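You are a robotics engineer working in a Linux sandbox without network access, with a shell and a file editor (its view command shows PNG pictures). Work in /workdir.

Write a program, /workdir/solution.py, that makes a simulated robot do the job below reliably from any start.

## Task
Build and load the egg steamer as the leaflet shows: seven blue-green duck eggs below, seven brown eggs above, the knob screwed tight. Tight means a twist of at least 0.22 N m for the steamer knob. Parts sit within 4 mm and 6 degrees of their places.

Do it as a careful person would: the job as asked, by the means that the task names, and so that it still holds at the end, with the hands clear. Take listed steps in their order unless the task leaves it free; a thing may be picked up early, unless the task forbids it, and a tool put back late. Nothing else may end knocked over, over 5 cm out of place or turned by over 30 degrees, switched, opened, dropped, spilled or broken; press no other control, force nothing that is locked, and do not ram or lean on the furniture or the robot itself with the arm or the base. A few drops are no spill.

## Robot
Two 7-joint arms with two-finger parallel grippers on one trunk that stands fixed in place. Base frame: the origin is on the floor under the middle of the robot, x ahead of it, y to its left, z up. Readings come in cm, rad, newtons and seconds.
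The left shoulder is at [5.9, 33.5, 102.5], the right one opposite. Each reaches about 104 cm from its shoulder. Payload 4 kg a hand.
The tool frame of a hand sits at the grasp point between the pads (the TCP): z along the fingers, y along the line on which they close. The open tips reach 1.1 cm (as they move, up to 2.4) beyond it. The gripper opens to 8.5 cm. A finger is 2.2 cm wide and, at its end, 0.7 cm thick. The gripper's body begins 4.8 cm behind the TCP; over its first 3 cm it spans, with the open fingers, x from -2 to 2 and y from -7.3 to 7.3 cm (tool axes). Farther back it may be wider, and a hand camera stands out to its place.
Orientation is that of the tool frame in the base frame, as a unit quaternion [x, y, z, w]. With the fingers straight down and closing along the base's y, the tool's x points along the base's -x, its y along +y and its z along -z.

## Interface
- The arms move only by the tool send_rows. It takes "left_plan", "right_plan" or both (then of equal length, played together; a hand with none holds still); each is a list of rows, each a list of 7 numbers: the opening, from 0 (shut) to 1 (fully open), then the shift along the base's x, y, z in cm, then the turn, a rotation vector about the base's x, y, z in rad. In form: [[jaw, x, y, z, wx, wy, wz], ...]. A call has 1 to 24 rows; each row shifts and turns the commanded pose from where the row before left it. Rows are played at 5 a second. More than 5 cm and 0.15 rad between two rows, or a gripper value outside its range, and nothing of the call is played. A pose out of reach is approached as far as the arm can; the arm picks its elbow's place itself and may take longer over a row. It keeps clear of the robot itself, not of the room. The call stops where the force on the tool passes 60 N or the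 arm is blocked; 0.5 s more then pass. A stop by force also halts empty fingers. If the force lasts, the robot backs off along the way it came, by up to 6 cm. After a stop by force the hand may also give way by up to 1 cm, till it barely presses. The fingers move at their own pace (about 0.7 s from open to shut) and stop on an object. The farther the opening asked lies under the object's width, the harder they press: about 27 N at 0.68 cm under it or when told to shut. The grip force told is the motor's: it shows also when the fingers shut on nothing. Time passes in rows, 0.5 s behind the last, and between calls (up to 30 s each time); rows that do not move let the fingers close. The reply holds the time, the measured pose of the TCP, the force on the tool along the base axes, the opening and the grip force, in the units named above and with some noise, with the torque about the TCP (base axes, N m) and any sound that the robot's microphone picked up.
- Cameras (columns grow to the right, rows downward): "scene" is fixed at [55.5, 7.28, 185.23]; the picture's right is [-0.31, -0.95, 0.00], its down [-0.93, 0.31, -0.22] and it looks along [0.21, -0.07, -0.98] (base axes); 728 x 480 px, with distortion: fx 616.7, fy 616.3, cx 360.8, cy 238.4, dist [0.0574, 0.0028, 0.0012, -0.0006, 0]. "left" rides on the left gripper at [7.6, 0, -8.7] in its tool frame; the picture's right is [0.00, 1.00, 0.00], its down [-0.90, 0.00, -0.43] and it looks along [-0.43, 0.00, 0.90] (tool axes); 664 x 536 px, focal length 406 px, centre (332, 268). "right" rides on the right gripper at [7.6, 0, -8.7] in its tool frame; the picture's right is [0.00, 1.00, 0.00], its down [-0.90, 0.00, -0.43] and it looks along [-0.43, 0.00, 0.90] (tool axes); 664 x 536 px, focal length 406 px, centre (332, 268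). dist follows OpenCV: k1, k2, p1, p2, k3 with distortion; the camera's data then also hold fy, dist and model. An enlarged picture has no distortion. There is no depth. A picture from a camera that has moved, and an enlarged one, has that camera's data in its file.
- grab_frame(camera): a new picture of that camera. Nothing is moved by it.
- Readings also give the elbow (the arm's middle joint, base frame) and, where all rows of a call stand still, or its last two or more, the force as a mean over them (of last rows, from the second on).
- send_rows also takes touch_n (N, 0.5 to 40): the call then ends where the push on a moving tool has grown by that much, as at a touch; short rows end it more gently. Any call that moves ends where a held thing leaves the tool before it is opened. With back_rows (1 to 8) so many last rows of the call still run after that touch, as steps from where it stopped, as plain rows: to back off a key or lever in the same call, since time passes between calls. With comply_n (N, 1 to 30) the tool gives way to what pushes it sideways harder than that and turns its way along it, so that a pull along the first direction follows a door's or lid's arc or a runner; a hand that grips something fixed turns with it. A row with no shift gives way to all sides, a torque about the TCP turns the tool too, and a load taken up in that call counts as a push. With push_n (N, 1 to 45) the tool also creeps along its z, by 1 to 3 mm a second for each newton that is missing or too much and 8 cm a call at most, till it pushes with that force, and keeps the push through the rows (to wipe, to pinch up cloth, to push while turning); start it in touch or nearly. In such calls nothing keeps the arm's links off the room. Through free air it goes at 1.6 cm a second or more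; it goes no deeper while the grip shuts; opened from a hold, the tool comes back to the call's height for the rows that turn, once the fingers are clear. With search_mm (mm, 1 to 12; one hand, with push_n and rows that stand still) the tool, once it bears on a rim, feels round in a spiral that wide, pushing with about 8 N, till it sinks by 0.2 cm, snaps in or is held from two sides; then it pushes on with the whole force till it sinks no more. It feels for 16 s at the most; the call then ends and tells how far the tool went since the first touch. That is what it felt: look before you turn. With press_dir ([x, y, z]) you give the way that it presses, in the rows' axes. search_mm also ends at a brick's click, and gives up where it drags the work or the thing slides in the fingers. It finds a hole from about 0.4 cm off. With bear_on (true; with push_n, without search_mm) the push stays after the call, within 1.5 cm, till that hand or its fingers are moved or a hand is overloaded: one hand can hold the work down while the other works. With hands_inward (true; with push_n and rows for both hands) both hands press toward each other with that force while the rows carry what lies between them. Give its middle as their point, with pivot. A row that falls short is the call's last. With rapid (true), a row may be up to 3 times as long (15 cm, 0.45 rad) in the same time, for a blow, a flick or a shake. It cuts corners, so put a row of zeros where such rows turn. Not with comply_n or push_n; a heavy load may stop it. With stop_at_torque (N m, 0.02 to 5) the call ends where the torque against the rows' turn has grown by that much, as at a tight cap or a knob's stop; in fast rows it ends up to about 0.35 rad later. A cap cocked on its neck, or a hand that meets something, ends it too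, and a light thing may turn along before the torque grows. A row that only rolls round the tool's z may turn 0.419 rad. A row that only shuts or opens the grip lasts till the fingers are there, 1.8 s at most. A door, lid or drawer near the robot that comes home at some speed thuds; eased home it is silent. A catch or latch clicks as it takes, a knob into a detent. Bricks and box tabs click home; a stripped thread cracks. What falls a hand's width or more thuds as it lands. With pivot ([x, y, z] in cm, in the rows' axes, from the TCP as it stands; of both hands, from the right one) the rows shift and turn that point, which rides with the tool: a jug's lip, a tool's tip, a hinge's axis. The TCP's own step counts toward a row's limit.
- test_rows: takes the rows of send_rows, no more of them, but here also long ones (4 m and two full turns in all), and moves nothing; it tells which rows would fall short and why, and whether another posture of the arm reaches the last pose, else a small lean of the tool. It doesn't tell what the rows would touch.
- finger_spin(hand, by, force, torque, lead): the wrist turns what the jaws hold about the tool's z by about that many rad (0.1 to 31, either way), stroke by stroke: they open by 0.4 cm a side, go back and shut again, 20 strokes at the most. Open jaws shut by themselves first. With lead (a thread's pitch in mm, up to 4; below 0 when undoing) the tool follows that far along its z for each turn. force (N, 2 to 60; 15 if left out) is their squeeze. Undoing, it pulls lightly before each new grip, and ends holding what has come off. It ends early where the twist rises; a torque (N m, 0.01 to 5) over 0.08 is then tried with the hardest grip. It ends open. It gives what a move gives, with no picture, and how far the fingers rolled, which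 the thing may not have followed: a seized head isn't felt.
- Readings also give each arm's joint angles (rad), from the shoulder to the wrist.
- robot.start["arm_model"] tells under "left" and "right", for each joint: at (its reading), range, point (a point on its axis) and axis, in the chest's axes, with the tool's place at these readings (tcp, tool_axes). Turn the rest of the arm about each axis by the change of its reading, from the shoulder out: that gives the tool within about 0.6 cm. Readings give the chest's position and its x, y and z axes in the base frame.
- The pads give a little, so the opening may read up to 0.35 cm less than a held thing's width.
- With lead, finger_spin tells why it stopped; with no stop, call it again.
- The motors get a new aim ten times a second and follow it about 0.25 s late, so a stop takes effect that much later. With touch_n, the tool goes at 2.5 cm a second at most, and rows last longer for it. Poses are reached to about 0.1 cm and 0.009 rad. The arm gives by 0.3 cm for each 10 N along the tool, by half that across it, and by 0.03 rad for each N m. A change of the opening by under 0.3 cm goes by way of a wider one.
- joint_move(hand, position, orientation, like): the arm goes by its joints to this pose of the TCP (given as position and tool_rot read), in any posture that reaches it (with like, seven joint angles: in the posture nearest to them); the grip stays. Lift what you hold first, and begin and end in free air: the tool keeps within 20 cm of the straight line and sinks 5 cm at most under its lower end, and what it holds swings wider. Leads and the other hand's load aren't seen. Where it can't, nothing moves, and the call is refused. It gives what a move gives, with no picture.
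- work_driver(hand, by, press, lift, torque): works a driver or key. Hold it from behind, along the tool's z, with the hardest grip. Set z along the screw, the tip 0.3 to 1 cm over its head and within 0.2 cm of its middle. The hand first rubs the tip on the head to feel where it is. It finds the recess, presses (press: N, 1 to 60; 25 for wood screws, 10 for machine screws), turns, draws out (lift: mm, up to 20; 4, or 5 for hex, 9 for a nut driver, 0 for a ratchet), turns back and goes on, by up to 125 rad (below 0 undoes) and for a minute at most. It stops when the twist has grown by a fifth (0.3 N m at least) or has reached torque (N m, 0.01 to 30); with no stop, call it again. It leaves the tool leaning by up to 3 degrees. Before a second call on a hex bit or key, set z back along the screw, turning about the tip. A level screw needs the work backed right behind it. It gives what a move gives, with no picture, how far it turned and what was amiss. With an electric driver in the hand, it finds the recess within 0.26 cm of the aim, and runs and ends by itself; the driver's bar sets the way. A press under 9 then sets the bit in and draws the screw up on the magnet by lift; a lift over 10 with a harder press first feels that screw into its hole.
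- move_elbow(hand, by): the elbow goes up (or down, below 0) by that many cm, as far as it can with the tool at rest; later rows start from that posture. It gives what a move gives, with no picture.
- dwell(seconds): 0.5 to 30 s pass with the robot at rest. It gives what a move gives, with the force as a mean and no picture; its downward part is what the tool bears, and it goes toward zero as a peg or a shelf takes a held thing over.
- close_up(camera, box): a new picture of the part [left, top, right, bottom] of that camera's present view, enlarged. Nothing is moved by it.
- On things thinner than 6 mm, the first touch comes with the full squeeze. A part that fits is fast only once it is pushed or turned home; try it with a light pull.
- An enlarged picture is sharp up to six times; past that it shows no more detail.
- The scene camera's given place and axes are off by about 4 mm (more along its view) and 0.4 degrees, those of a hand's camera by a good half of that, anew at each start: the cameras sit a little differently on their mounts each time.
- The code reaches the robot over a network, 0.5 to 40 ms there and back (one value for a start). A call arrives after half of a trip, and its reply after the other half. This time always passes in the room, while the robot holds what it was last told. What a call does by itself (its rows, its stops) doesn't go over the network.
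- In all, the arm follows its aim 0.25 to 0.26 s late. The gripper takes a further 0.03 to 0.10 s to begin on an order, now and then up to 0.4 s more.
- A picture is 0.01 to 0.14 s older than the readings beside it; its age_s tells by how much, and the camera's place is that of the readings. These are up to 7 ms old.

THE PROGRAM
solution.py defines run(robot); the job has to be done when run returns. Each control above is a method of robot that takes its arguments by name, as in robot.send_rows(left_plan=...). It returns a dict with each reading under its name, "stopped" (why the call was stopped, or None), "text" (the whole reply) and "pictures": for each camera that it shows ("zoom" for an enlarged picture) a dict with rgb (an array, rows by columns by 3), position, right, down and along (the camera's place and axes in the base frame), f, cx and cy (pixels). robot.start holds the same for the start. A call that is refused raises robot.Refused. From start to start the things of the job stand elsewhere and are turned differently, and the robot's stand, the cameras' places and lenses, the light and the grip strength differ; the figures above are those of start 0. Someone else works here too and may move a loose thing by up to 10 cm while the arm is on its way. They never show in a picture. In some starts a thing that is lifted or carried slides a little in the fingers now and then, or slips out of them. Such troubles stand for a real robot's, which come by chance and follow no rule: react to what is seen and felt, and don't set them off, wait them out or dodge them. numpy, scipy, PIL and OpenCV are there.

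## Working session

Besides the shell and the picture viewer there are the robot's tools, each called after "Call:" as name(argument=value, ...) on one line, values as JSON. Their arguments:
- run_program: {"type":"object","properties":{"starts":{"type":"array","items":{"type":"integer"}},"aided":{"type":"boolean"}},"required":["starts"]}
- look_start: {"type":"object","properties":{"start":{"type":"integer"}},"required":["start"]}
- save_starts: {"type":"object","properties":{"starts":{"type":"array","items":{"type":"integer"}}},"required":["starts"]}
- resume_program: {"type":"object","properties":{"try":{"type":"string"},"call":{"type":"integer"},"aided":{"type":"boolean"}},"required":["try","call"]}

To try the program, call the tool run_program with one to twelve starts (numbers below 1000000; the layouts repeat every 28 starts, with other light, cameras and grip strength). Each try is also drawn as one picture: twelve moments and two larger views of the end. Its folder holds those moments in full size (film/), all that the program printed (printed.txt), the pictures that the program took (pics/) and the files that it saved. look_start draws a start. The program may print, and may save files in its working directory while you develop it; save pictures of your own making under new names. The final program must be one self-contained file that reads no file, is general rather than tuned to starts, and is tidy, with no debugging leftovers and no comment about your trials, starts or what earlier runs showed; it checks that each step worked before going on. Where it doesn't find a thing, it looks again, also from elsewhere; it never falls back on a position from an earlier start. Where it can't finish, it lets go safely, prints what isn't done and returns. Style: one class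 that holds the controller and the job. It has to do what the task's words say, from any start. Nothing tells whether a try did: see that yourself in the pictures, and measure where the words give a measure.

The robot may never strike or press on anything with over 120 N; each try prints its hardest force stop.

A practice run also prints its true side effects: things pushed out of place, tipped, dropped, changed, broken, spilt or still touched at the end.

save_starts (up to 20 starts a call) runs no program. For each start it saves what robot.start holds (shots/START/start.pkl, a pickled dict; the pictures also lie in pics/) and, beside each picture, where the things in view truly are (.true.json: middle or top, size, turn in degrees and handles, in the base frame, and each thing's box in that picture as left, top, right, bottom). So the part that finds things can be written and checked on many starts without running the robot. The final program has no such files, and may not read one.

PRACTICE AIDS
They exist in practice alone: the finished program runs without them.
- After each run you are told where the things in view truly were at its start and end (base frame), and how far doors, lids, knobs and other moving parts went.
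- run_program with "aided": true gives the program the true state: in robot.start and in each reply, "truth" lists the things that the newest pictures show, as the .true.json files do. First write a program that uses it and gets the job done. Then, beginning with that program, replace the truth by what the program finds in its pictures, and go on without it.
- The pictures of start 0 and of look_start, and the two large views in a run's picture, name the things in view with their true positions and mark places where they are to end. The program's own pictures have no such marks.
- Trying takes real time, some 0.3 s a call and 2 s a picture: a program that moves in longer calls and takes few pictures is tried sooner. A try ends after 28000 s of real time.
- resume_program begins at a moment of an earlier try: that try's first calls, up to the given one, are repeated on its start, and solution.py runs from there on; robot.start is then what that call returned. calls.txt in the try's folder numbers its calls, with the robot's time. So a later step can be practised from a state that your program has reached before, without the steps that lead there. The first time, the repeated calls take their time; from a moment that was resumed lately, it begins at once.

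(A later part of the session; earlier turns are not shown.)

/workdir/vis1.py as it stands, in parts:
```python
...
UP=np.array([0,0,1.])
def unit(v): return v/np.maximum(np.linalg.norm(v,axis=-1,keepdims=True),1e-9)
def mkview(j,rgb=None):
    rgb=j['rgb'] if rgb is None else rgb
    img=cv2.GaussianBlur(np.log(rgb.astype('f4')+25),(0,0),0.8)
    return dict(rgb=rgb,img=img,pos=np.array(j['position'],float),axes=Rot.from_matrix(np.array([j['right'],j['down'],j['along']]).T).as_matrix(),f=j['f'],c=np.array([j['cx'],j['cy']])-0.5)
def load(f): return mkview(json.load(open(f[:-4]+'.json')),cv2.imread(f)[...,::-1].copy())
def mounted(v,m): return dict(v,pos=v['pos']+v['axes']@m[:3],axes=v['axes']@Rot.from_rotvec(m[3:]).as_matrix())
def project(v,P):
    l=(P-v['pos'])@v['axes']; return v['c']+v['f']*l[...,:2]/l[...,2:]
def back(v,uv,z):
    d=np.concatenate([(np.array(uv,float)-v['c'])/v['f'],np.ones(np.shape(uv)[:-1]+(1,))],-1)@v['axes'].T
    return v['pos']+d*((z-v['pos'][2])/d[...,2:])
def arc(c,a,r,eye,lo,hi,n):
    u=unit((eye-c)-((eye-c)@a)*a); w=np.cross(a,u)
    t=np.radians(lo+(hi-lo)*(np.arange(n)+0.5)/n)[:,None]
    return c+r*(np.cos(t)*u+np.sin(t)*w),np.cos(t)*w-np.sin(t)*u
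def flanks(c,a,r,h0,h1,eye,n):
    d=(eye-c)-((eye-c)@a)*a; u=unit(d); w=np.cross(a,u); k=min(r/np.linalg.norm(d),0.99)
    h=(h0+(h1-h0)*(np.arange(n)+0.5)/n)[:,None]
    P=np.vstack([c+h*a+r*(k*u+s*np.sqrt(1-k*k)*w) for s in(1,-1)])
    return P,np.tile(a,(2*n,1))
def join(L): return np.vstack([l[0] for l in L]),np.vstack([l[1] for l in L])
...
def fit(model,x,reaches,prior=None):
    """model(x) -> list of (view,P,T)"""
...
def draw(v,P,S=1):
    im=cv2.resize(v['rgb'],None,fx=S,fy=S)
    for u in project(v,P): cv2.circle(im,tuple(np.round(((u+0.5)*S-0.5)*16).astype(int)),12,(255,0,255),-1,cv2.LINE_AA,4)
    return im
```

```bash
cd /workdir; cat > meas.py <<'EOF'
from vis1 import *
mr=np.r_[-0.10,-0.345,-0.045,np.radians([-0.03,-0.273,-0.32])]
ml=np.r_[0.12,0.29,-0.1,np.radians([-0.12,0.19,-0.05])]
def rings(v,c,L,S=1):
    im=cv2.resize(v['rgb'],None,fx=S,fy=S,interpolation=cv2.INTER_CUBIC)
    im=(255*(im/255.)**0.7).astype('u1')
    for r,z in L:
        P,_=arc(np.r_[c,z],UP,r,v['pos'],0,360,48)
        for u in project(v,P): cv2.circle(im,tuple(np.round(((u+0.5)*S-0.5)*16).astype(int)),14,(255,0,255),-1,cv2.LINE_AA,4)
    return im
def solve(v,pts,x0):
    """pts: pixel points on one horizontal circle; free r given centre/z -> returns circle at z"""
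    P=back(v,np.array(pts,float),x0)[:,:2]; A=np.c_[2*P,np.ones(len(P))]; s=np.linalg.lstsq(A,(P**2).sum(1),rcond=None)[0]
    return s[:2],np.sqrt(s[2]+s[0]**2+s[1]**2)
EOF
python3 - <<'EOF'
from meas import *
v=mounted(load('runs/004_start0/pics/037_zoom.png'),mr)
def m(x): 
    c=np.r_[x[:2],74]; e=v['pos']
    return [(v,*join([flanks(c,UP,x[2],0.3,5.2,e,15),arc(c,UP,x[2],e,-70,70,15),arc(c+UP*x[3],UP,x[4],e,110,250,15)]))]
x,e,g=fit(m,[70,-10.2,0.95,5.5,0.9],[25,10,4,2]); print('long',x,e,g)
a=rings(v,x[:2],[(x[2],74),(0.88,79.5),(x[2],79.43),(0.52,79.5),(0.45,79.43)])
v=mounted(load('runs/004_start0/pics/036_zoom.png'),mr)
for z in (76.2,76.4,76.6,76.8): print('knob top',z,solve(v,[(197,172),(331,69),(464,168),(331,258)],z))
for z in (74.8,75.0,75.2):print('knob bot',z,solve(v,[(215,280),(335,337),(455,275)],z))
b=rings(v,[68.45,-4.3],[(1.7,74.8),(1.7,76),(1.6,76.5)])
v=mounted(load('runs/007_start0/pics/085_right.png'),mr)
def m(x):
    c=np.r_[x[:2],74]; e=v['pos']
    return [(v,*join([arc(c+UP*x[3],UP,x[2],e,60,300,80),flanks(c,UP,x[4],4,12,e,15)]))]
x,e,g=fit(m,[85.1,2.9,10.2,1.8,0.4],[8,4,2]); print('foot',x,e,g)
c=rings(v,x[:2],[(x[2],74+x[3]),(9.3,74.8),(.95,74.8),(.9,77)])
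v=mounted(load('runs/004_start0/pics/031_zoom.png'),ml)
print('tip',solve(v,[(256,152),(294,124),(332,153),(294,182)],92.3))
cc=solve(v,[(256,152),(294,124),(332,153),(294,182)],92.3)[0]
d=rings(v,cc,[(.3,92.3),(.4,92.05),(.4,90.7)])
cv2.imwrite('tmp/a.png',np.vstack([np.hstack([a,b]),np.hstack([c,d])])[...,::-1])
EOF
```

```text
long [ 70.028 -10.193   0.938   5.467   0.892] 0.0918472121726865 0.9649122807017544
knob top 76.2 (array([68.928, -4.103]), np.float64(1.731739901872283))
knob top 76.4 (array([68.752, -4.18 ]), np.float64(1.7128500955972852))
knob top 76.6 (array([68.575, -4.258]), np.float64(1.6939602893243764))
knob top 76.8 (array([68.399, -4.335]), np.float64(1.675070483051304))
knob bot 74.8 (array([68.838, -4.105]), np.float64(1.7765681942589704))
knob bot 75.0 (array([68.675, -4.177]), np.float64(1.7585641195128854))
knob bot 75.2 (array([68.512, -4.249]), np.float64(1.740560044768251))
foot [  5985.806   2792.454   8531.889 -14879.858    330.753] 0.06563987008563126 0.9333333333333333
tip (array([85.16 ,  2.957]), np.float64(0.28829001625191814))
```

View /workdir/tmp/a.png

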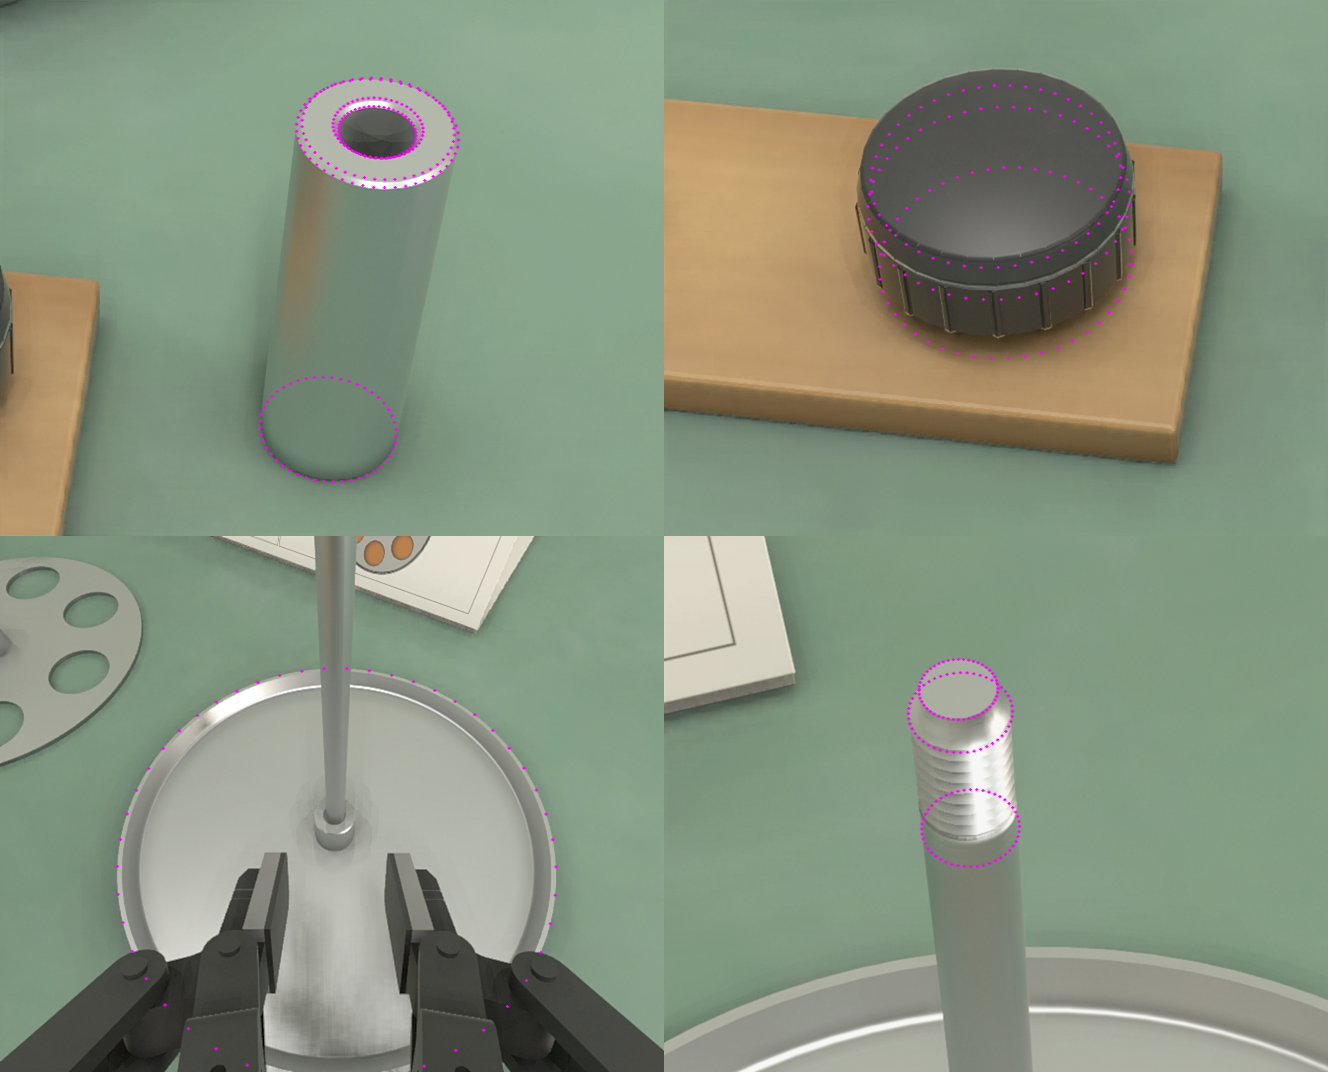

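```bash
cd /workdir; cat >> meas.py <<'EOF'
def egg(c,a,eye,R,A,k,n=48):
    t=-np.cos(np.linspace(0,np.pi,61)); r=R*np.sqrt(np.maximum(1-t*t,0))*(1-k*t); h=A*t
    e=np.arctan2(-np.gradient(r),np.gradient(h)); e[0],e[-1]=-np.pi/2,np.pi/2
    ray=unit(c-eye); u=unit(np.cross(ray,[0,1,0.01])); w=np.cross(ray,u)
    s=np.linspace(0,2*np.pi,n,endpoint=False)[:,None]; N=np.cos(s)*u+np.sin(s)*w
    for _ in range(3):
        el=np.arcsin(np.clip(N@a,-1,1))
        P=c+np.interp(el,e,h)[:,None]*a+np.interp(el,e,r)[:,None]*unit(N-(N@a)[:,None]*a)
        rays=unit(P-eye); N=unit(N-(N*rays).sum(1,keepdims=True)*rays)
    return P,np.cross(N,rays)
EOF
python3 - <<'EOF'
from meas import *
v=mounted(load('runs/007_start0/pics/085_right.png'),mr)
def m(x):
    c=np.r_[x[:2],74]; e=v['pos']
    return [(v,*join([arc(c+UP*x[2],UP,10.2,e,80,280,80)]))]
print('foot',fit(m,[85.1,2.9,1.8],[8,4,2]))
v2=mounted(load('runs/004_start0/pics/035_right.png'),mr); v3=mounted(load('runs/004_start0/pics/030_left.png'),ml)
def m(x):
    c=np.r_[x[:2],74]
    return [(u,*arc(c+UP*x[2],UP,x[3],u['pos'],100,260,80)) for u in(v,v2,v3)]
print('foot',fit(m,[85.1,2.9,1.8,10.2],[8,4,2]))
V=[mounted(load(f'runs/005_start0/pics/{i}_right.png'),mr) for i in('019','029')]
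outs=[]
for c in([68.2,22.5,77.85],[62.5,19.6,77.8]):
    f=lambda x:[(u,*egg(x[:3],UP,u['pos'],*x[3:])) for u in V]
    x,e,g=fit(f,c+[2.33,3.0,0.05],[8,4,2,2]); print('duck',x,e,g)
    outs=[draw(u,P) for u,P,T in f(x)]
V=[mounted(load('runs/004_start0/pics/035_right.png'),mr),mounted(load('runs/003_start0/pics/019_right.png'),mr)]
f=lambda x:[(u,*egg(x[:3],UP,u['pos'],*x[3:])) for u in V]
x,e,g=fit(f,[63,-20.5,77.45,2.17,2.8,0.05],[8,4,2,2]); print('hen',x,e,g)
outs+=[draw(u,P) for u,P,T in f(x)]
cv2.imwrite('tmp/a.png',np.vstack([np.hstack(outs[:2]),np.hstack(outs[2:])])[...,::-1])
EOF
```

```text
foot (array([85.263,  2.984,  1.434]), np.float64(0.050379069635290874), np.float64(0.8947368421052632))
foot (array([85.243,  2.945,  1.392, 10.269]), np.float64(0.22060043489147194), np.float64(0.9482758620689655))
duck [68.334 22.655 77.671  2.349  2.971 -0.101] 0.13631445698152456 0.9583333333333334
duck [62.637 19.649 77.827  2.361  2.885 -0.059] 0.13988634658194415 1.0
hen [ 63.158 -20.638  77.686   2.173   2.72    0.283] 0.25333236193001446 0.7441860465116279
```

View /workdir/tmp/a.png

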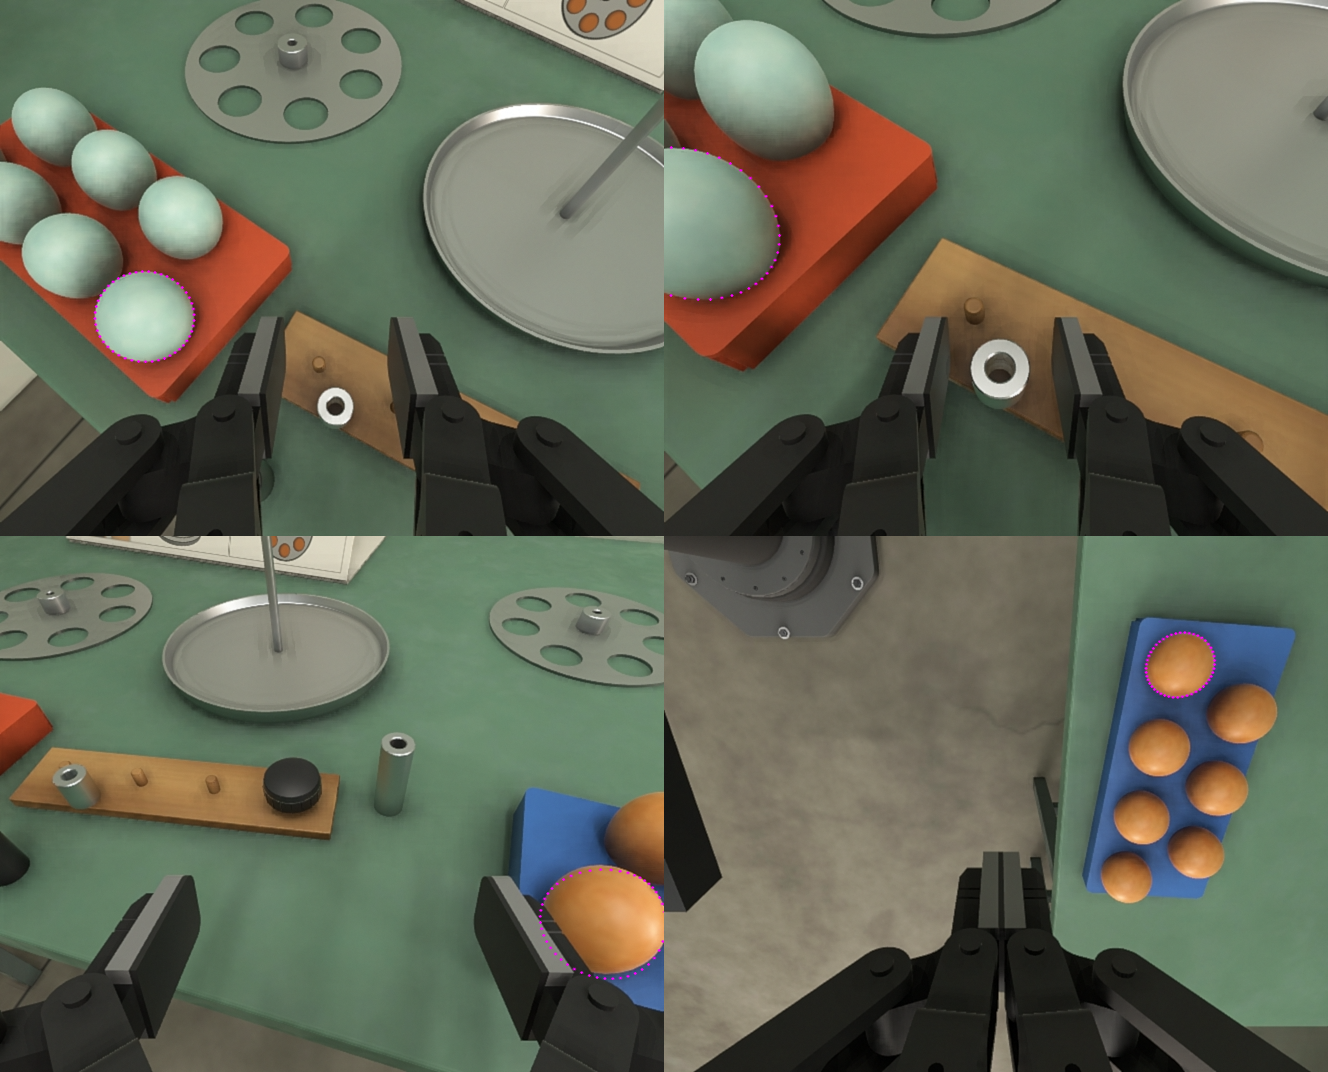

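```bash
cd /workdir; python3 - <<'EOF'
from meas import *
def tri(L):
    A=0;b=0
    for v,uv in L:
        d=unit(back(v,uv,60)-v['pos']); M=np.eye(3)-np.outer(d,d); A=A+M; b=b+M@v['pos']
    return np.linalg.solve(A,b)
a,b=[mounted(load(f'runs/005_start0/pics/{i}_right.png'),mr) for i in('019','029')]
c=mounted(load('runs/004_start0/pics/035_right.png'),mr); d=mounted(load('runs/003_start0/pics/019_right.png'),mr)
print('tray corner',tri([(a,(291,248)),(b,(269,149))]),back(b,(271,186),74))
print('peg',tri([(a,(319,363)),(b,(310,306))]),'board',tri([(a,(296,311)),(b,(277,239)),(c,(52,212))]))
print('blue',tri([(c,(527,253)),(d,(632,92))]))
print('pegs',[back(c,u,74.8) for u in[(141,247),(213,254)]],[back(c,u,z) for z in(75.6,75.8) for u in[(137,236),(211,243)]])
v=load('shots/4/pics/000_scene.png'); print([back(v,u,76) for u in[(192,248),(297,247),(297,297),(420,232),(525,232),(420,281)]])
# rectify the leaflet
im=cv2.imread('runs/002_start0/pics/006_zoom.png'); im2=cv2.imread('runs/002_start0/pics/007_zoom.png')
H=cv2.getPerspectiveTransform(np.float32([[52,292],[461,223],[520,402],[135,483]]),np.float32([[0,0],[1200,0],[1200,600],[0,600]]))
cv2.imwrite('tmp/a.png',cv2.warpPerspective(im,H,(1200,620),flags=cv2.INTER_CUBIC))
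EOF
```

```text
tray corner [71.288 16.749 75.914] [70.748 16.57  74.   ]
peg [66.369 10.851 75.875] board [68.441 14.248 74.453]
blue [ 71.475 -18.118  76.389]
pegs [array([66.88 ,  5.794, 74.8  ]), array([67.582,  0.937, 74.8  ])] [array([67.094,  5.894, 75.6  ]), array([67.805,  0.989, 75.6  ]), array([66.943,  5.714, 75.8  ]), array([67.646,  0.86 , 75.8  ])]
[array([66.68, 49.44, 76.  ]), array([66.461, 24.338, 76.   ]), array([54.594, 24.371, 76.   ]), array([69.539, -5.193, 76.   ]), array([ 69.079, -30.393,  76.   ]), array([57.827, -4.808, 76.   ])]
```

View /workdir/tmp/a.png

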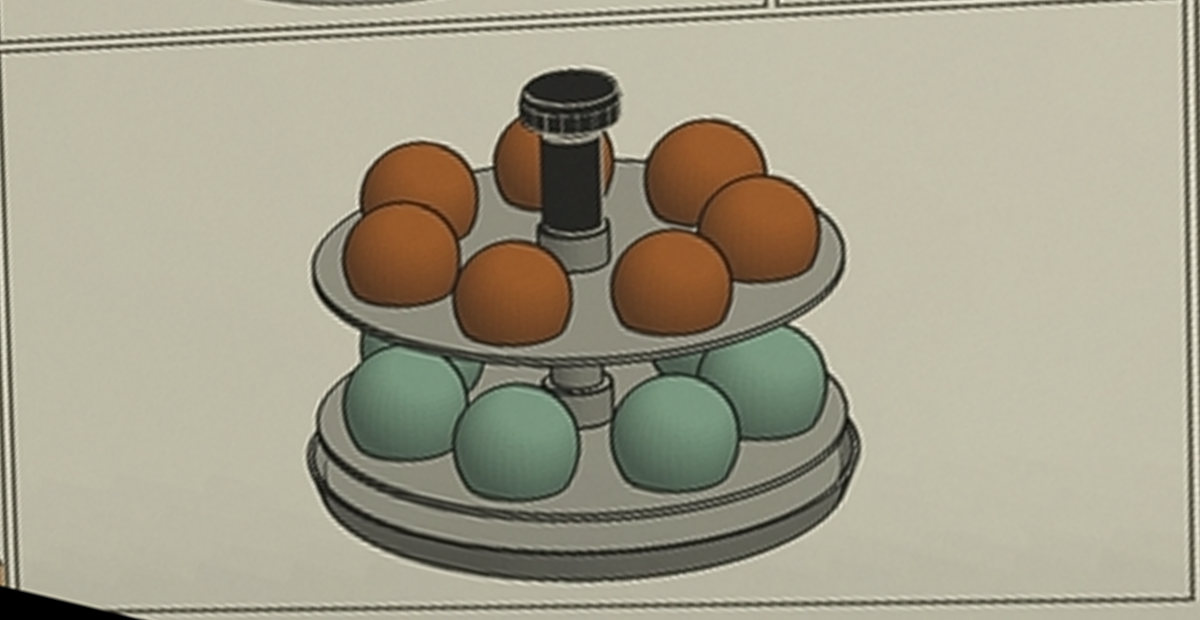

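```bash
cd /workdir; cat > off.py <<'EOF'
import numpy as np, cv2, pickle, json
def start_pic(s):
    p=dict(pickle.load(open(f'shots/{s}/start.pkl','rb'))['pictures']['scene'])
    K=np.array([[p['f'],0,p['cx']-.5],[0,p.get('fy',p['f']),p['cy']-.5],[0,0,1]]); K2=K.copy(); K2[1,1]=p['f']
    p['rgb']=cv2.undistort(p['rgb'],K,np.array(p.get('dist',[0]*5),float),None,K2); return p
def start_truth(s):
    out={}
    for c in['scene','left','right']:
        for t in json.load(open(f'shots/{s}/pics/000_{c}.true.json'))['things']: out[(t['name'],tuple(t['centre']))]=t
    return list(out.values())
EOF
python3 - <<'EOF'
from meas import *
from off import *
ims=[]
for s in range(14):
    v=mkview(start_pic(s)); S=5
    U,V=np.meshgrid(np.arange(75,-75,-1/S),np.arange(112,40,-1/S))
    m=project(v,np.stack([V,U,74+0*U],-1)).astype('f4'); o=cv2.remap(v['rgb'],m[...,0],m[...,1],cv2.INTER_LINEAR)
    L=np.log(o.astype('f4')+4); F=np.stack([L[...,1]-L[...,0],L[...,1]-L[...,2],L[...,1]],-1)
    t=np.median(F[(V>60)&(V<100)&(abs(U)<50)],0)
    Lv=np.log(v['rgb'].astype('f4')+4); Fv=np.stack([Lv[...,1]-Lv[...,0],Lv[...,1]-Lv[...,2],Lv[...,1]],-1)
    out=[]
    for n in('duck egg','hen egg','egg plate'):
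        c=[np.array(x['centre'])+([0,3,0] if n=='egg plate' else 0) for x in start_truth(s) if x['name']==n]
        u=np.round(project(v,np.array(c))).astype(int); out.append(np.median(Fv[u[:,1],u[:,0]],0)-t)
    print(s,t,*out)
    D=F-t
    ims.append(np.clip(np.stack([128-D[...,0]*200,128+D[...,2]*100,128-D[...,1]*200],-1),0,255).astype('u1'))
cv2.imwrite('tmp/a.png',np.vstack([np.hstack([ims[i],ims[j]]) for i,j in((0,2),(3,6),(7,12))])[...,::-1])
v=mounted(load('runs/007_start0/pics/098_right.png'),mr); v2=mounted(load('runs/007_start0/pics/101_right.png'),mr)
def m(x):
    c=np.r_[x[:2],74]
    return [(u,*join([flanks(c,UP,x[2],0.5,1.8,u['pos'],8),arc(c+UP*2,UP,x[3],u['pos'],110,250,15),arc(c+UP*2,UP,x[4],u['pos'],-80,80,15)])) for u in(v,v2)]
print(fit(m,[98.16,-25.73,1.3,1.25,.45],[3,2,2]))
EOF
```

```text
0 [0.221 0.205 4.852] [-0.079 -0.094  0.573] [-0.602  0.335  0.082] [-0.189 -0.11   0.191]
1 [0.243 0.201 4.7  ] [-0.061 -0.093  0.418] [-0.617  0.42  -0.037] [-0.186 -0.126  0.128]
2 [0.226 0.239 4.673] [-0.073 -0.097  0.503] [-0.643  0.428  0.046] [-0.191 -0.092  0.089]
3 [0.225 0.127 4.682] [-0.057 -0.08   0.465] [-0.622  0.406  0.018] [-0.203 -0.113  0.223]
4 [0.191 0.253 4.963] [-0.091 -0.111  0.484] [-0.528  0.219  0.149] [-0.214 -0.137  0.196]
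5 [0.191 0.238 4.787] [-0.078 -0.096  0.486] [-0.626  0.399  0.025] [-0.183 -0.106  0.017]
6 [0.204 0.155 5.011] [-0.067 -0.081  0.351] [-0.539  0.306  0.137] [-0.198 -0.124  0.095]
7 [0.212 0.178 4.554] [-0.086 -0.096  0.57 ] [-0.589  0.299  0.128] [-0.204 -0.12   0.266]
8 [0.227 0.241 4.804] [-0.086 -0.101  0.534] [-0.561  0.294  0.265] [-0.187 -0.091  0.056]
9 [0.194 0.202 4.828] [-0.082 -0.101  0.504] [-0.59   0.375  0.084] [-0.194 -0.126  0.084]
10 [0.208 0.221 4.745] [-0.064 -0.096  0.492] [-0.624  0.391  0.017] [-0.178 -0.114  0.182]
11 [0.239 0.182 4.927] [-0.059 -0.098  0.457] [-0.615  0.386  0.063] [-0.207 -0.117  0.142]
12 [0.136 0.277 4.762] [-0.06  -0.101  0.516] [-0.564  0.283  0.128] [-0.193 -0.128  0.262]
13 [0.206 0.199 4.828] [-0.061 -0.093  0.434] [-0.671  0.477 -0.194] [-0.212 -0.14   0.234]
(array([ 98.152, -25.742,   1.294,   1.231,   0.427]), np.float64(0.16908104017413736), np.float64(0.9347826086956522))
```

View /workdir/tmp/a.png

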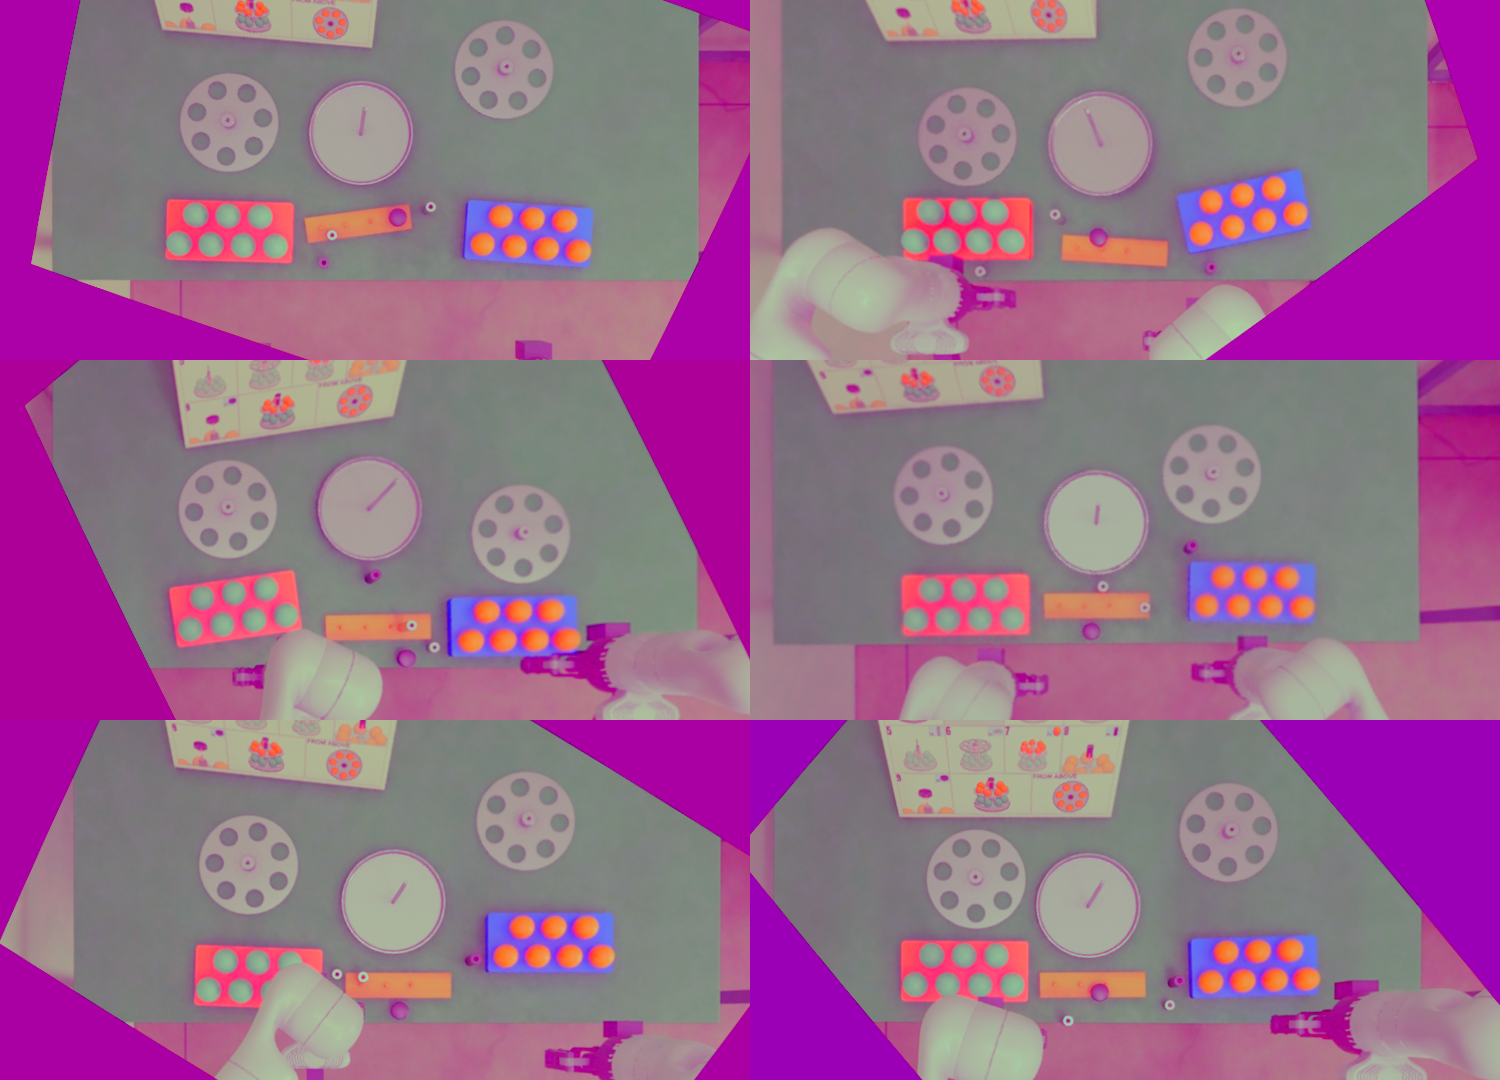

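```bash
cd /workdir; ls -la; ls runs shots; cat off.py; cat vis1.py; cat lib0.py; cat meas.py
```

```text
total 68
drwxr-xr-x  7 agent agent 4096 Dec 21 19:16 .
drwxr-xr-x 22 root  root  4096 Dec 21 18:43 ..
-rw-r--r--  1 agent agent 1930 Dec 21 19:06 e1.py
-rw-r--r--  1 agent agent 3766 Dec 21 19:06 lib0.py
-rw-r--r--  1 agent agent 1376 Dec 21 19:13 meas.py
-rw-r--r--  1 agent agent  635 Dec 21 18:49 mont.py
-rw-r--r--  1 agent agent  558 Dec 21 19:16 off.py
drwxr-xr-x  2 agent agent 4096 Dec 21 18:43 pics
drwxr-xr-x  8 agent agent 4096 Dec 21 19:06 runs
drwxr-xr-x 16 agent agent 4096 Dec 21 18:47 shots
-rw-r--r--  1 agent agent 9206 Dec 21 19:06 solution.py
drwxr-xr-x  3 agent agent 4096 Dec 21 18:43 start0
drwxr-xr-x  2 agent agent 4096 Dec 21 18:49 tmp
-rw-r--r--  1 agent agent  994 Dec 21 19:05 vis0.py
-rw-r--r--  1 agent agent 3510 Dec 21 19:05 vis1.py
runs:
002_start0
003_start0
004_start0
005_start0
006_start0
007_start0

shots:
0
1
10
11
12
13
2
3
4
5
6
7
8
9
import numpy as np, cv2, pickle, json
def start_pic(s):
    p=dict(pickle.load(open(f'shots/{s}/start.pkl','rb'))['pictures']['scene'])
    K=np.array([[p['f'],0,p['cx']-.5],[0,p.get('fy',p['f']),p['cy']-.5],[0,0,1]]); K2=K.copy(); K2[1,1]=p['f']
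    p['rgb']=cv2.undistort(p['rgb'],K,np.array(p.get('dist',[0]*5),float),None,K2); return p
def start_truth(s):
    out={}
    for c in['scene','left','right']:
        for t in json.load(open(f'shots/{s}/pics/000_{c}.true.json'))['things']: out[(t['name'],tuple(t['centre']))]=t
    return list(out.values())
import numpy as np, cv2, json
from scipy.spatial.transform import Rotation as Rot
from scipy.optimize import least_squares
np.set_printoptions(precision=3,suppress=True,linewidth=170)
UP=np.array([0,0,1.])
def unit(v): return v/np.maximum(np.linalg.norm(v,axis=-1,keepdims=True),1e-9)
def mkview(j,rgb=None):
    rgb=j['rgb'] if rgb is None else rgb
    img=cv2.GaussianBlur(np.log(rgb.astype('f4')+25),(0,0),0.8)
    return dict(rgb=rgb,img=img,pos=np.array(j['position'],float),axes=Rot.from_matrix(np.array([j['right'],j['down'],j['along']]).T).as_matrix(),f=j['f'],c=np.array([j['cx'],j['cy']])-0.5)
def load(f): return mkview(json.load(open(f[:-4]+'.json')),cv2.imread(f)[...,::-1].copy())
def mounted(v,m): return dict(v,pos=v['pos']+v['axes']@m[:3],axes=v['axes']@Rot.from_rotvec(m[3:]).as_matrix())
def project(v,P):
    l=(P-v['pos'])@v['axes']; return v['c']+v['f']*l[...,:2]/l[...,2:]
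def back(v,uv,z):
    d=np.concatenate([(np.array(uv,float)-v['c'])/v['f'],np.ones(np.shape(uv)[:-1]+(1,))],-1)@v['axes'].T
    return v['pos']+d*((z-v['pos'][2])/d[...,2:])
def arc(c,a,r,eye,lo,hi,n):
    u=unit((eye-c)-((eye-c)@a)*a); w=np.cross(a,u)
    t=np.radians(lo+(hi-lo)*(np.arange(n)+0.5)/n)[:,None]
    return c+r*(np.cos(t)*u+np.sin(t)*w),np.cos(t)*w-np.sin(t)*u
def flanks(c,a,r,h0,h1,eye,n):
    d=(eye-c)-((eye-c)@a)*a; u=unit(d); w=np.cross(a,u); k=min(r/np.linalg.norm(d),0.99)
    h=(h0+(h1-h0)*(np.arange(n)+0.5)/n)[:,None]
    P=np.vstack([c+h*a+r*(k*u+s*np.sqrt(1-k*k)*w) for s in(1,-1)])
    return P,np.tile(a,(2*n,1))
def join(L): return np.vstack([l[0] for l in L]),np.vstack([l[1] for l in L])
def plate(c,a,yaw,eye,th=0.3,R=9.8,rc=6.8,rh=1.85):
    u=unit(np.array([1.,0,0])-a[0]*a); w=np.cross(a,u); top=c+th*a
    L=[arc(top,a,R,eye,95,265,60)]
    for k in range(7):
        t=yaw+k*2*np.pi/7; L.append(arc(top+rc*(np.cos(t)*u+np.sin(t)*w),a,rh,eye,-85,85,20))
    return join(L)
def edges(v,P,T,reach):
    uv=project(v,P); t=unit(project(v,P+0.01*T)-uv); n=np.c_[t[:,1],-t[:,0]]
    L=int(np.ceil(reach))+2; s=np.arange(-L,L+0.1,0.5)
    prof=0
    for o in(-1.5,0,1.5):
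        m=(uv[:,None]+s[None,:,None]*n[:,None]+o*t[:,None]).astype('f4')
        prof=prof+cv2.remap(v['img'],m[...,0],m[...,1],cv2.INTER_LINEAR,borderMode=cv2.BORDER_REPLICATE)/3
    g=np.linalg.norm(prof[:,2:]-prof[:,:-2],axis=2); s=s[1:-1]
    peak=(g[:,1:-1]>=g[:,2:])&(g[:,1:-1]>=g[:,:-2])
    k=np.argmax(np.sqrt(g[:,1:-1])*peak*np.exp(-0.5*(s[1:-1]/reach)**2),axis=1)+1; i=np.arange(len(k))
    a,b,c=g[i,k-1],g[i,k],g[i,k+1]
    off=s[k]+0.25*np.clip((a-c)/np.minimum(a-2*b+c,-1e-9),-1,1)
    H,W=v['img'].shape[:2]
    w=b**2/(b**2+0.02**2)*((uv>2).all(1)&(uv[:,0]<W-3)&(uv[:,1]<H-3))
    return uv+off[:,None]*n,n,w
def fit(model,x,reaches,prior=None):
    """model(x) -> list of (view,P,T)"""
    x=np.array(x,float)
    for reach in reaches:
        E=[edges(v,P,T,reach) for v,P,T in model(x)]
        def res(x):
            r=np.concatenate([((project(v,P)-e)*n).sum(1)*w for (v,P,T),(e,n,w) in zip(model(x),E)])
            return r if prior is None else np.r_[r,prior(x)]
        s=least_squares(res,x,loss='cauchy',f_scale=max(0.5,reach/4),x_scale='jac',max_nfev=15); x=s.x
    w=np.concatenate([e[2] for e in E]); r=s.fun[:len(w)][w>0.3]
    return x,np.median(np.abs(r)),np.mean(np.abs(r)<1)
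def draw(v,P,S=1):
    im=cv2.resize(v['rgb'],None,fx=S,fy=S)
    for u in project(v,P): cv2.circle(im,tuple(np.round(((u+0.5)*S-0.5)*16).astype(int)),12,(255,0,255),-1,cv2.LINE_AA,4)
    return im
import numpy as np, time, pickle
from scipy.spatial.transform import Rotation as Rot
from PIL import Image
np.set_printoptions(precision=3,suppress=True,linewidth=170)
def frame(az,tilt,flip=False):
    """tool frame: fingers lean forward along azimuth az (deg) by tilt (deg); camera low unless flip"""
    R=Rot.from_euler('z',az,degrees=True)*Rot.from_euler('y',-tilt,degrees=True)*Rot.from_quat([0,1,0,0])
    if flip: R=R*Rot.from_euler('z',180,degrees=True)
    return R
class B:
    def __init__(s,robot):
        s.r=robot; s.st=dict(robot.start); s.jaw={h:min(1,s.st[h+'_gripper_width']/8.5) for h in('left','right')}
        for h in s.jaw:
            if s.st[h+'_grip_force']>1: s.jaw[h]=0
    def up(s,rep):
        s.st.update({k:v for k,v in rep.items()}); return rep
    def pos(s,h): return np.array(s.st[h+'_position'])
    def rot(s,h): return Rot.from_quat(s.st[h+'_tool_rot'])
    def rows(s,h,rows,**kw):
        return s.up(s.r.send_rows(**{h+'_plan':[[float(x) for x in r] for r in rows]},**kw))
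    def go(s,h,p=None,R=None,jaw=None,step=3.0,ang=0.12,tip=0.0,**kw):
        p0,R0=s.pos(h),s.rot(h)
        R=R0 if R is None else R
        off=np.array([0,0,tip])
        a=p0+R0.apply(off); p=a if p is None else np.array(p,float)
        if jaw is not None: s.jaw[h]=jaw
        w=(R*R0.inv()).as_rotvec()
        n=max(1,int(np.ceil(max(np.linalg.norm(p-a)/step,np.linalg.norm(w)/ang))))
        pts=[a+(p-a)*k/n-(Rot.from_rotvec(w*k/n)*R0).apply(off) for k in range(n+1)]
        rows=[[s.jaw[h],*(pts[k+1]-pts[k]),*(w/n)] for k in range(n)]
        for k in range(0,n,24):
            rep=s.rows(h,rows[k:k+24],**kw)
            if rep['stopped']: break
        e=s.pos(h)+s.rot(h).apply(off)-p; ea=np.degrees((s.rot(h)*R.inv()).magnitude())
        print(f"go {h} t={rep['t']} to {p} err {e} {ea:.2f} F {rep[h+'_wrist_force']} w {rep[h+'_gripper_width']} g {rep[h+'_grip_force']} stop {rep['stopped']}")
        return rep
    def grip(s,h,w):
        s.jaw[h]=float(np.clip(w/8.5,0,1)); rep=s.rows(h,[[s.jaw[h],0,0,0,0,0,0]]*2)
        print(f"grip {h} t={rep['t']} {w} -> w {rep[h+'_gripper_width']} g {rep[h+'_grip_force']} F {rep[h+'_wrist_force']}")
        return rep
    def pic(s,c,box=None):
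        rep=s.r.grab_frame(camera=c) if box is None else s.r.close_up(camera=c,box=[float(b) for b in box])
        p=list(rep['pictures'].values())[0]; s.last=rep
        return p
def proj(p,X):
    d=np.array(X,float)-p['position']; z=d@p['along']
    return np.stack([p['cx']+p['f']*(d@p['right'])/z,p['cy']+p['f']*(d@p['down'])/z],-1)
def tq(b,h): print('   q',h,b.st[h+'_joint angles'],b.st[h+'_elbow'])
def cam(b,h):
    R=b.rot(h); return dict(position=b.pos(h)+R.apply([7.6,0,-8.7]),right=R.apply([0,1,0]),down=R.apply([-0.9025,0,-0.4307]),along=R.apply([-0.4307,0,0.9025]),f=406,cx=332,cy=268)
def zoom_at(b,c,X,half):
    p=cam(b,c) if c!='scene' else b.r.start['pictures']['scene']
    u=proj(p,X); hw=half; hh=half*536/664
    return b.pic(c,[max(0,u[0]-hw),max(0,u[1]-hh),min(664,u[0]+hw),min(536,u[1]+hh)])
def fine(b,h,p,R,tip,n=3):
    for k in range(n):
        b.up(b.r.dwell(seconds=0.5))
        e=b.pos(h)+b.rot(h).apply([0,0,tip])-p; ea=np.degrees((b.rot(h)*R.inv()).magnitude())
        print('   settled',e,ea)
        if np.abs(e).max()<0.03 and ea<0.2: break
        b.go(h,p,R,tip=tip)
def truth(b,names=('steamer foot','short spacer','egg plate')):
    b.pic('scene')
    for t in b.last.get('truth',[]):
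        if t['name'] in names: print('   T',t)
def look(b,h,X,az,tilt,dist,up=10,jaw=None):
    R=frame(az,tilt,True); a=np.radians(25.5-up)
    ray=R.apply([-np.sin(a),0,np.cos(a)])
    b.go(h,np.array(X)-dist*ray-R.apply([7.6,0,-8.7]),R,jaw=jaw,step=4,ang=0.14)
    b.rows(h,[[b.jaw[h],0,0,0,0,0,0]])
from vis1 import *
mr=np.r_[-0.10,-0.345,-0.045,np.radians([-0.03,-0.273,-0.32])]
ml=np.r_[0.12,0.29,-0.1,np.radians([-0.12,0.19,-0.05])]
def rings(v,c,L,S=1):
    im=cv2.resize(v['rgb'],None,fx=S,fy=S,interpolation=cv2.INTER_CUBIC)
    im=(255*(im/255.)**0.7).astype('u1')
    for r,z in L:
        P,_=arc(np.r_[c,z],UP,r,v['pos'],0,360,48)
        for u in project(v,P): cv2.circle(im,tuple(np.round(((u+0.5)*S-0.5)*16).astype(int)),14,(255,0,255),-1,cv2.LINE_AA,4)
    return im
def solve(v,pts,x0):
    """pts: pixel points on one horizontal circle; free r given centre/z -> returns circle at z"""
    P=back(v,np.array(pts,float),x0)[:,:2]; A=np.c_[2*P,np.ones(len(P))]; s=np.linalg.lstsq(A,(P**2).sum(1),rcond=None)[0]
    return s[:2],np.sqrt(s[2]+s[0]**2+s[1]**2)
def egg(c,a,eye,R,A,k,n=48):
    t=-np.cos(np.linspace(0,np.pi,61)); r=R*np.sqrt(np.maximum(1-t*t,0))*(1-k*t); h=A*t
    e=np.arctan2(-np.gradient(r),np.gradient(h)); e[0],e[-1]=-np.pi/2,np.pi/2
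    ray=unit(c-eye); u=unit(np.cross(ray,[0,1,0.01])); w=np.cross(ray,u)
    s=np.linspace(0,2*np.pi,n,endpoint=False)[:,None]; N=np.cos(s)*u+np.sin(s)*w
    for _ in range(3):
        el=np.arcsin(np.clip(N@a,-1,1))
        P=c+np.interp(el,e,h)[:,None]*a+np.interp(el,e,r)[:,None]*unit(N-(N@a)[:,None]*a)
        rays=unit(P-eye); N=unit(N-(N*rays).sum(1,keepdims=True)*rays)
    return P,np.cross(N,rays)
```

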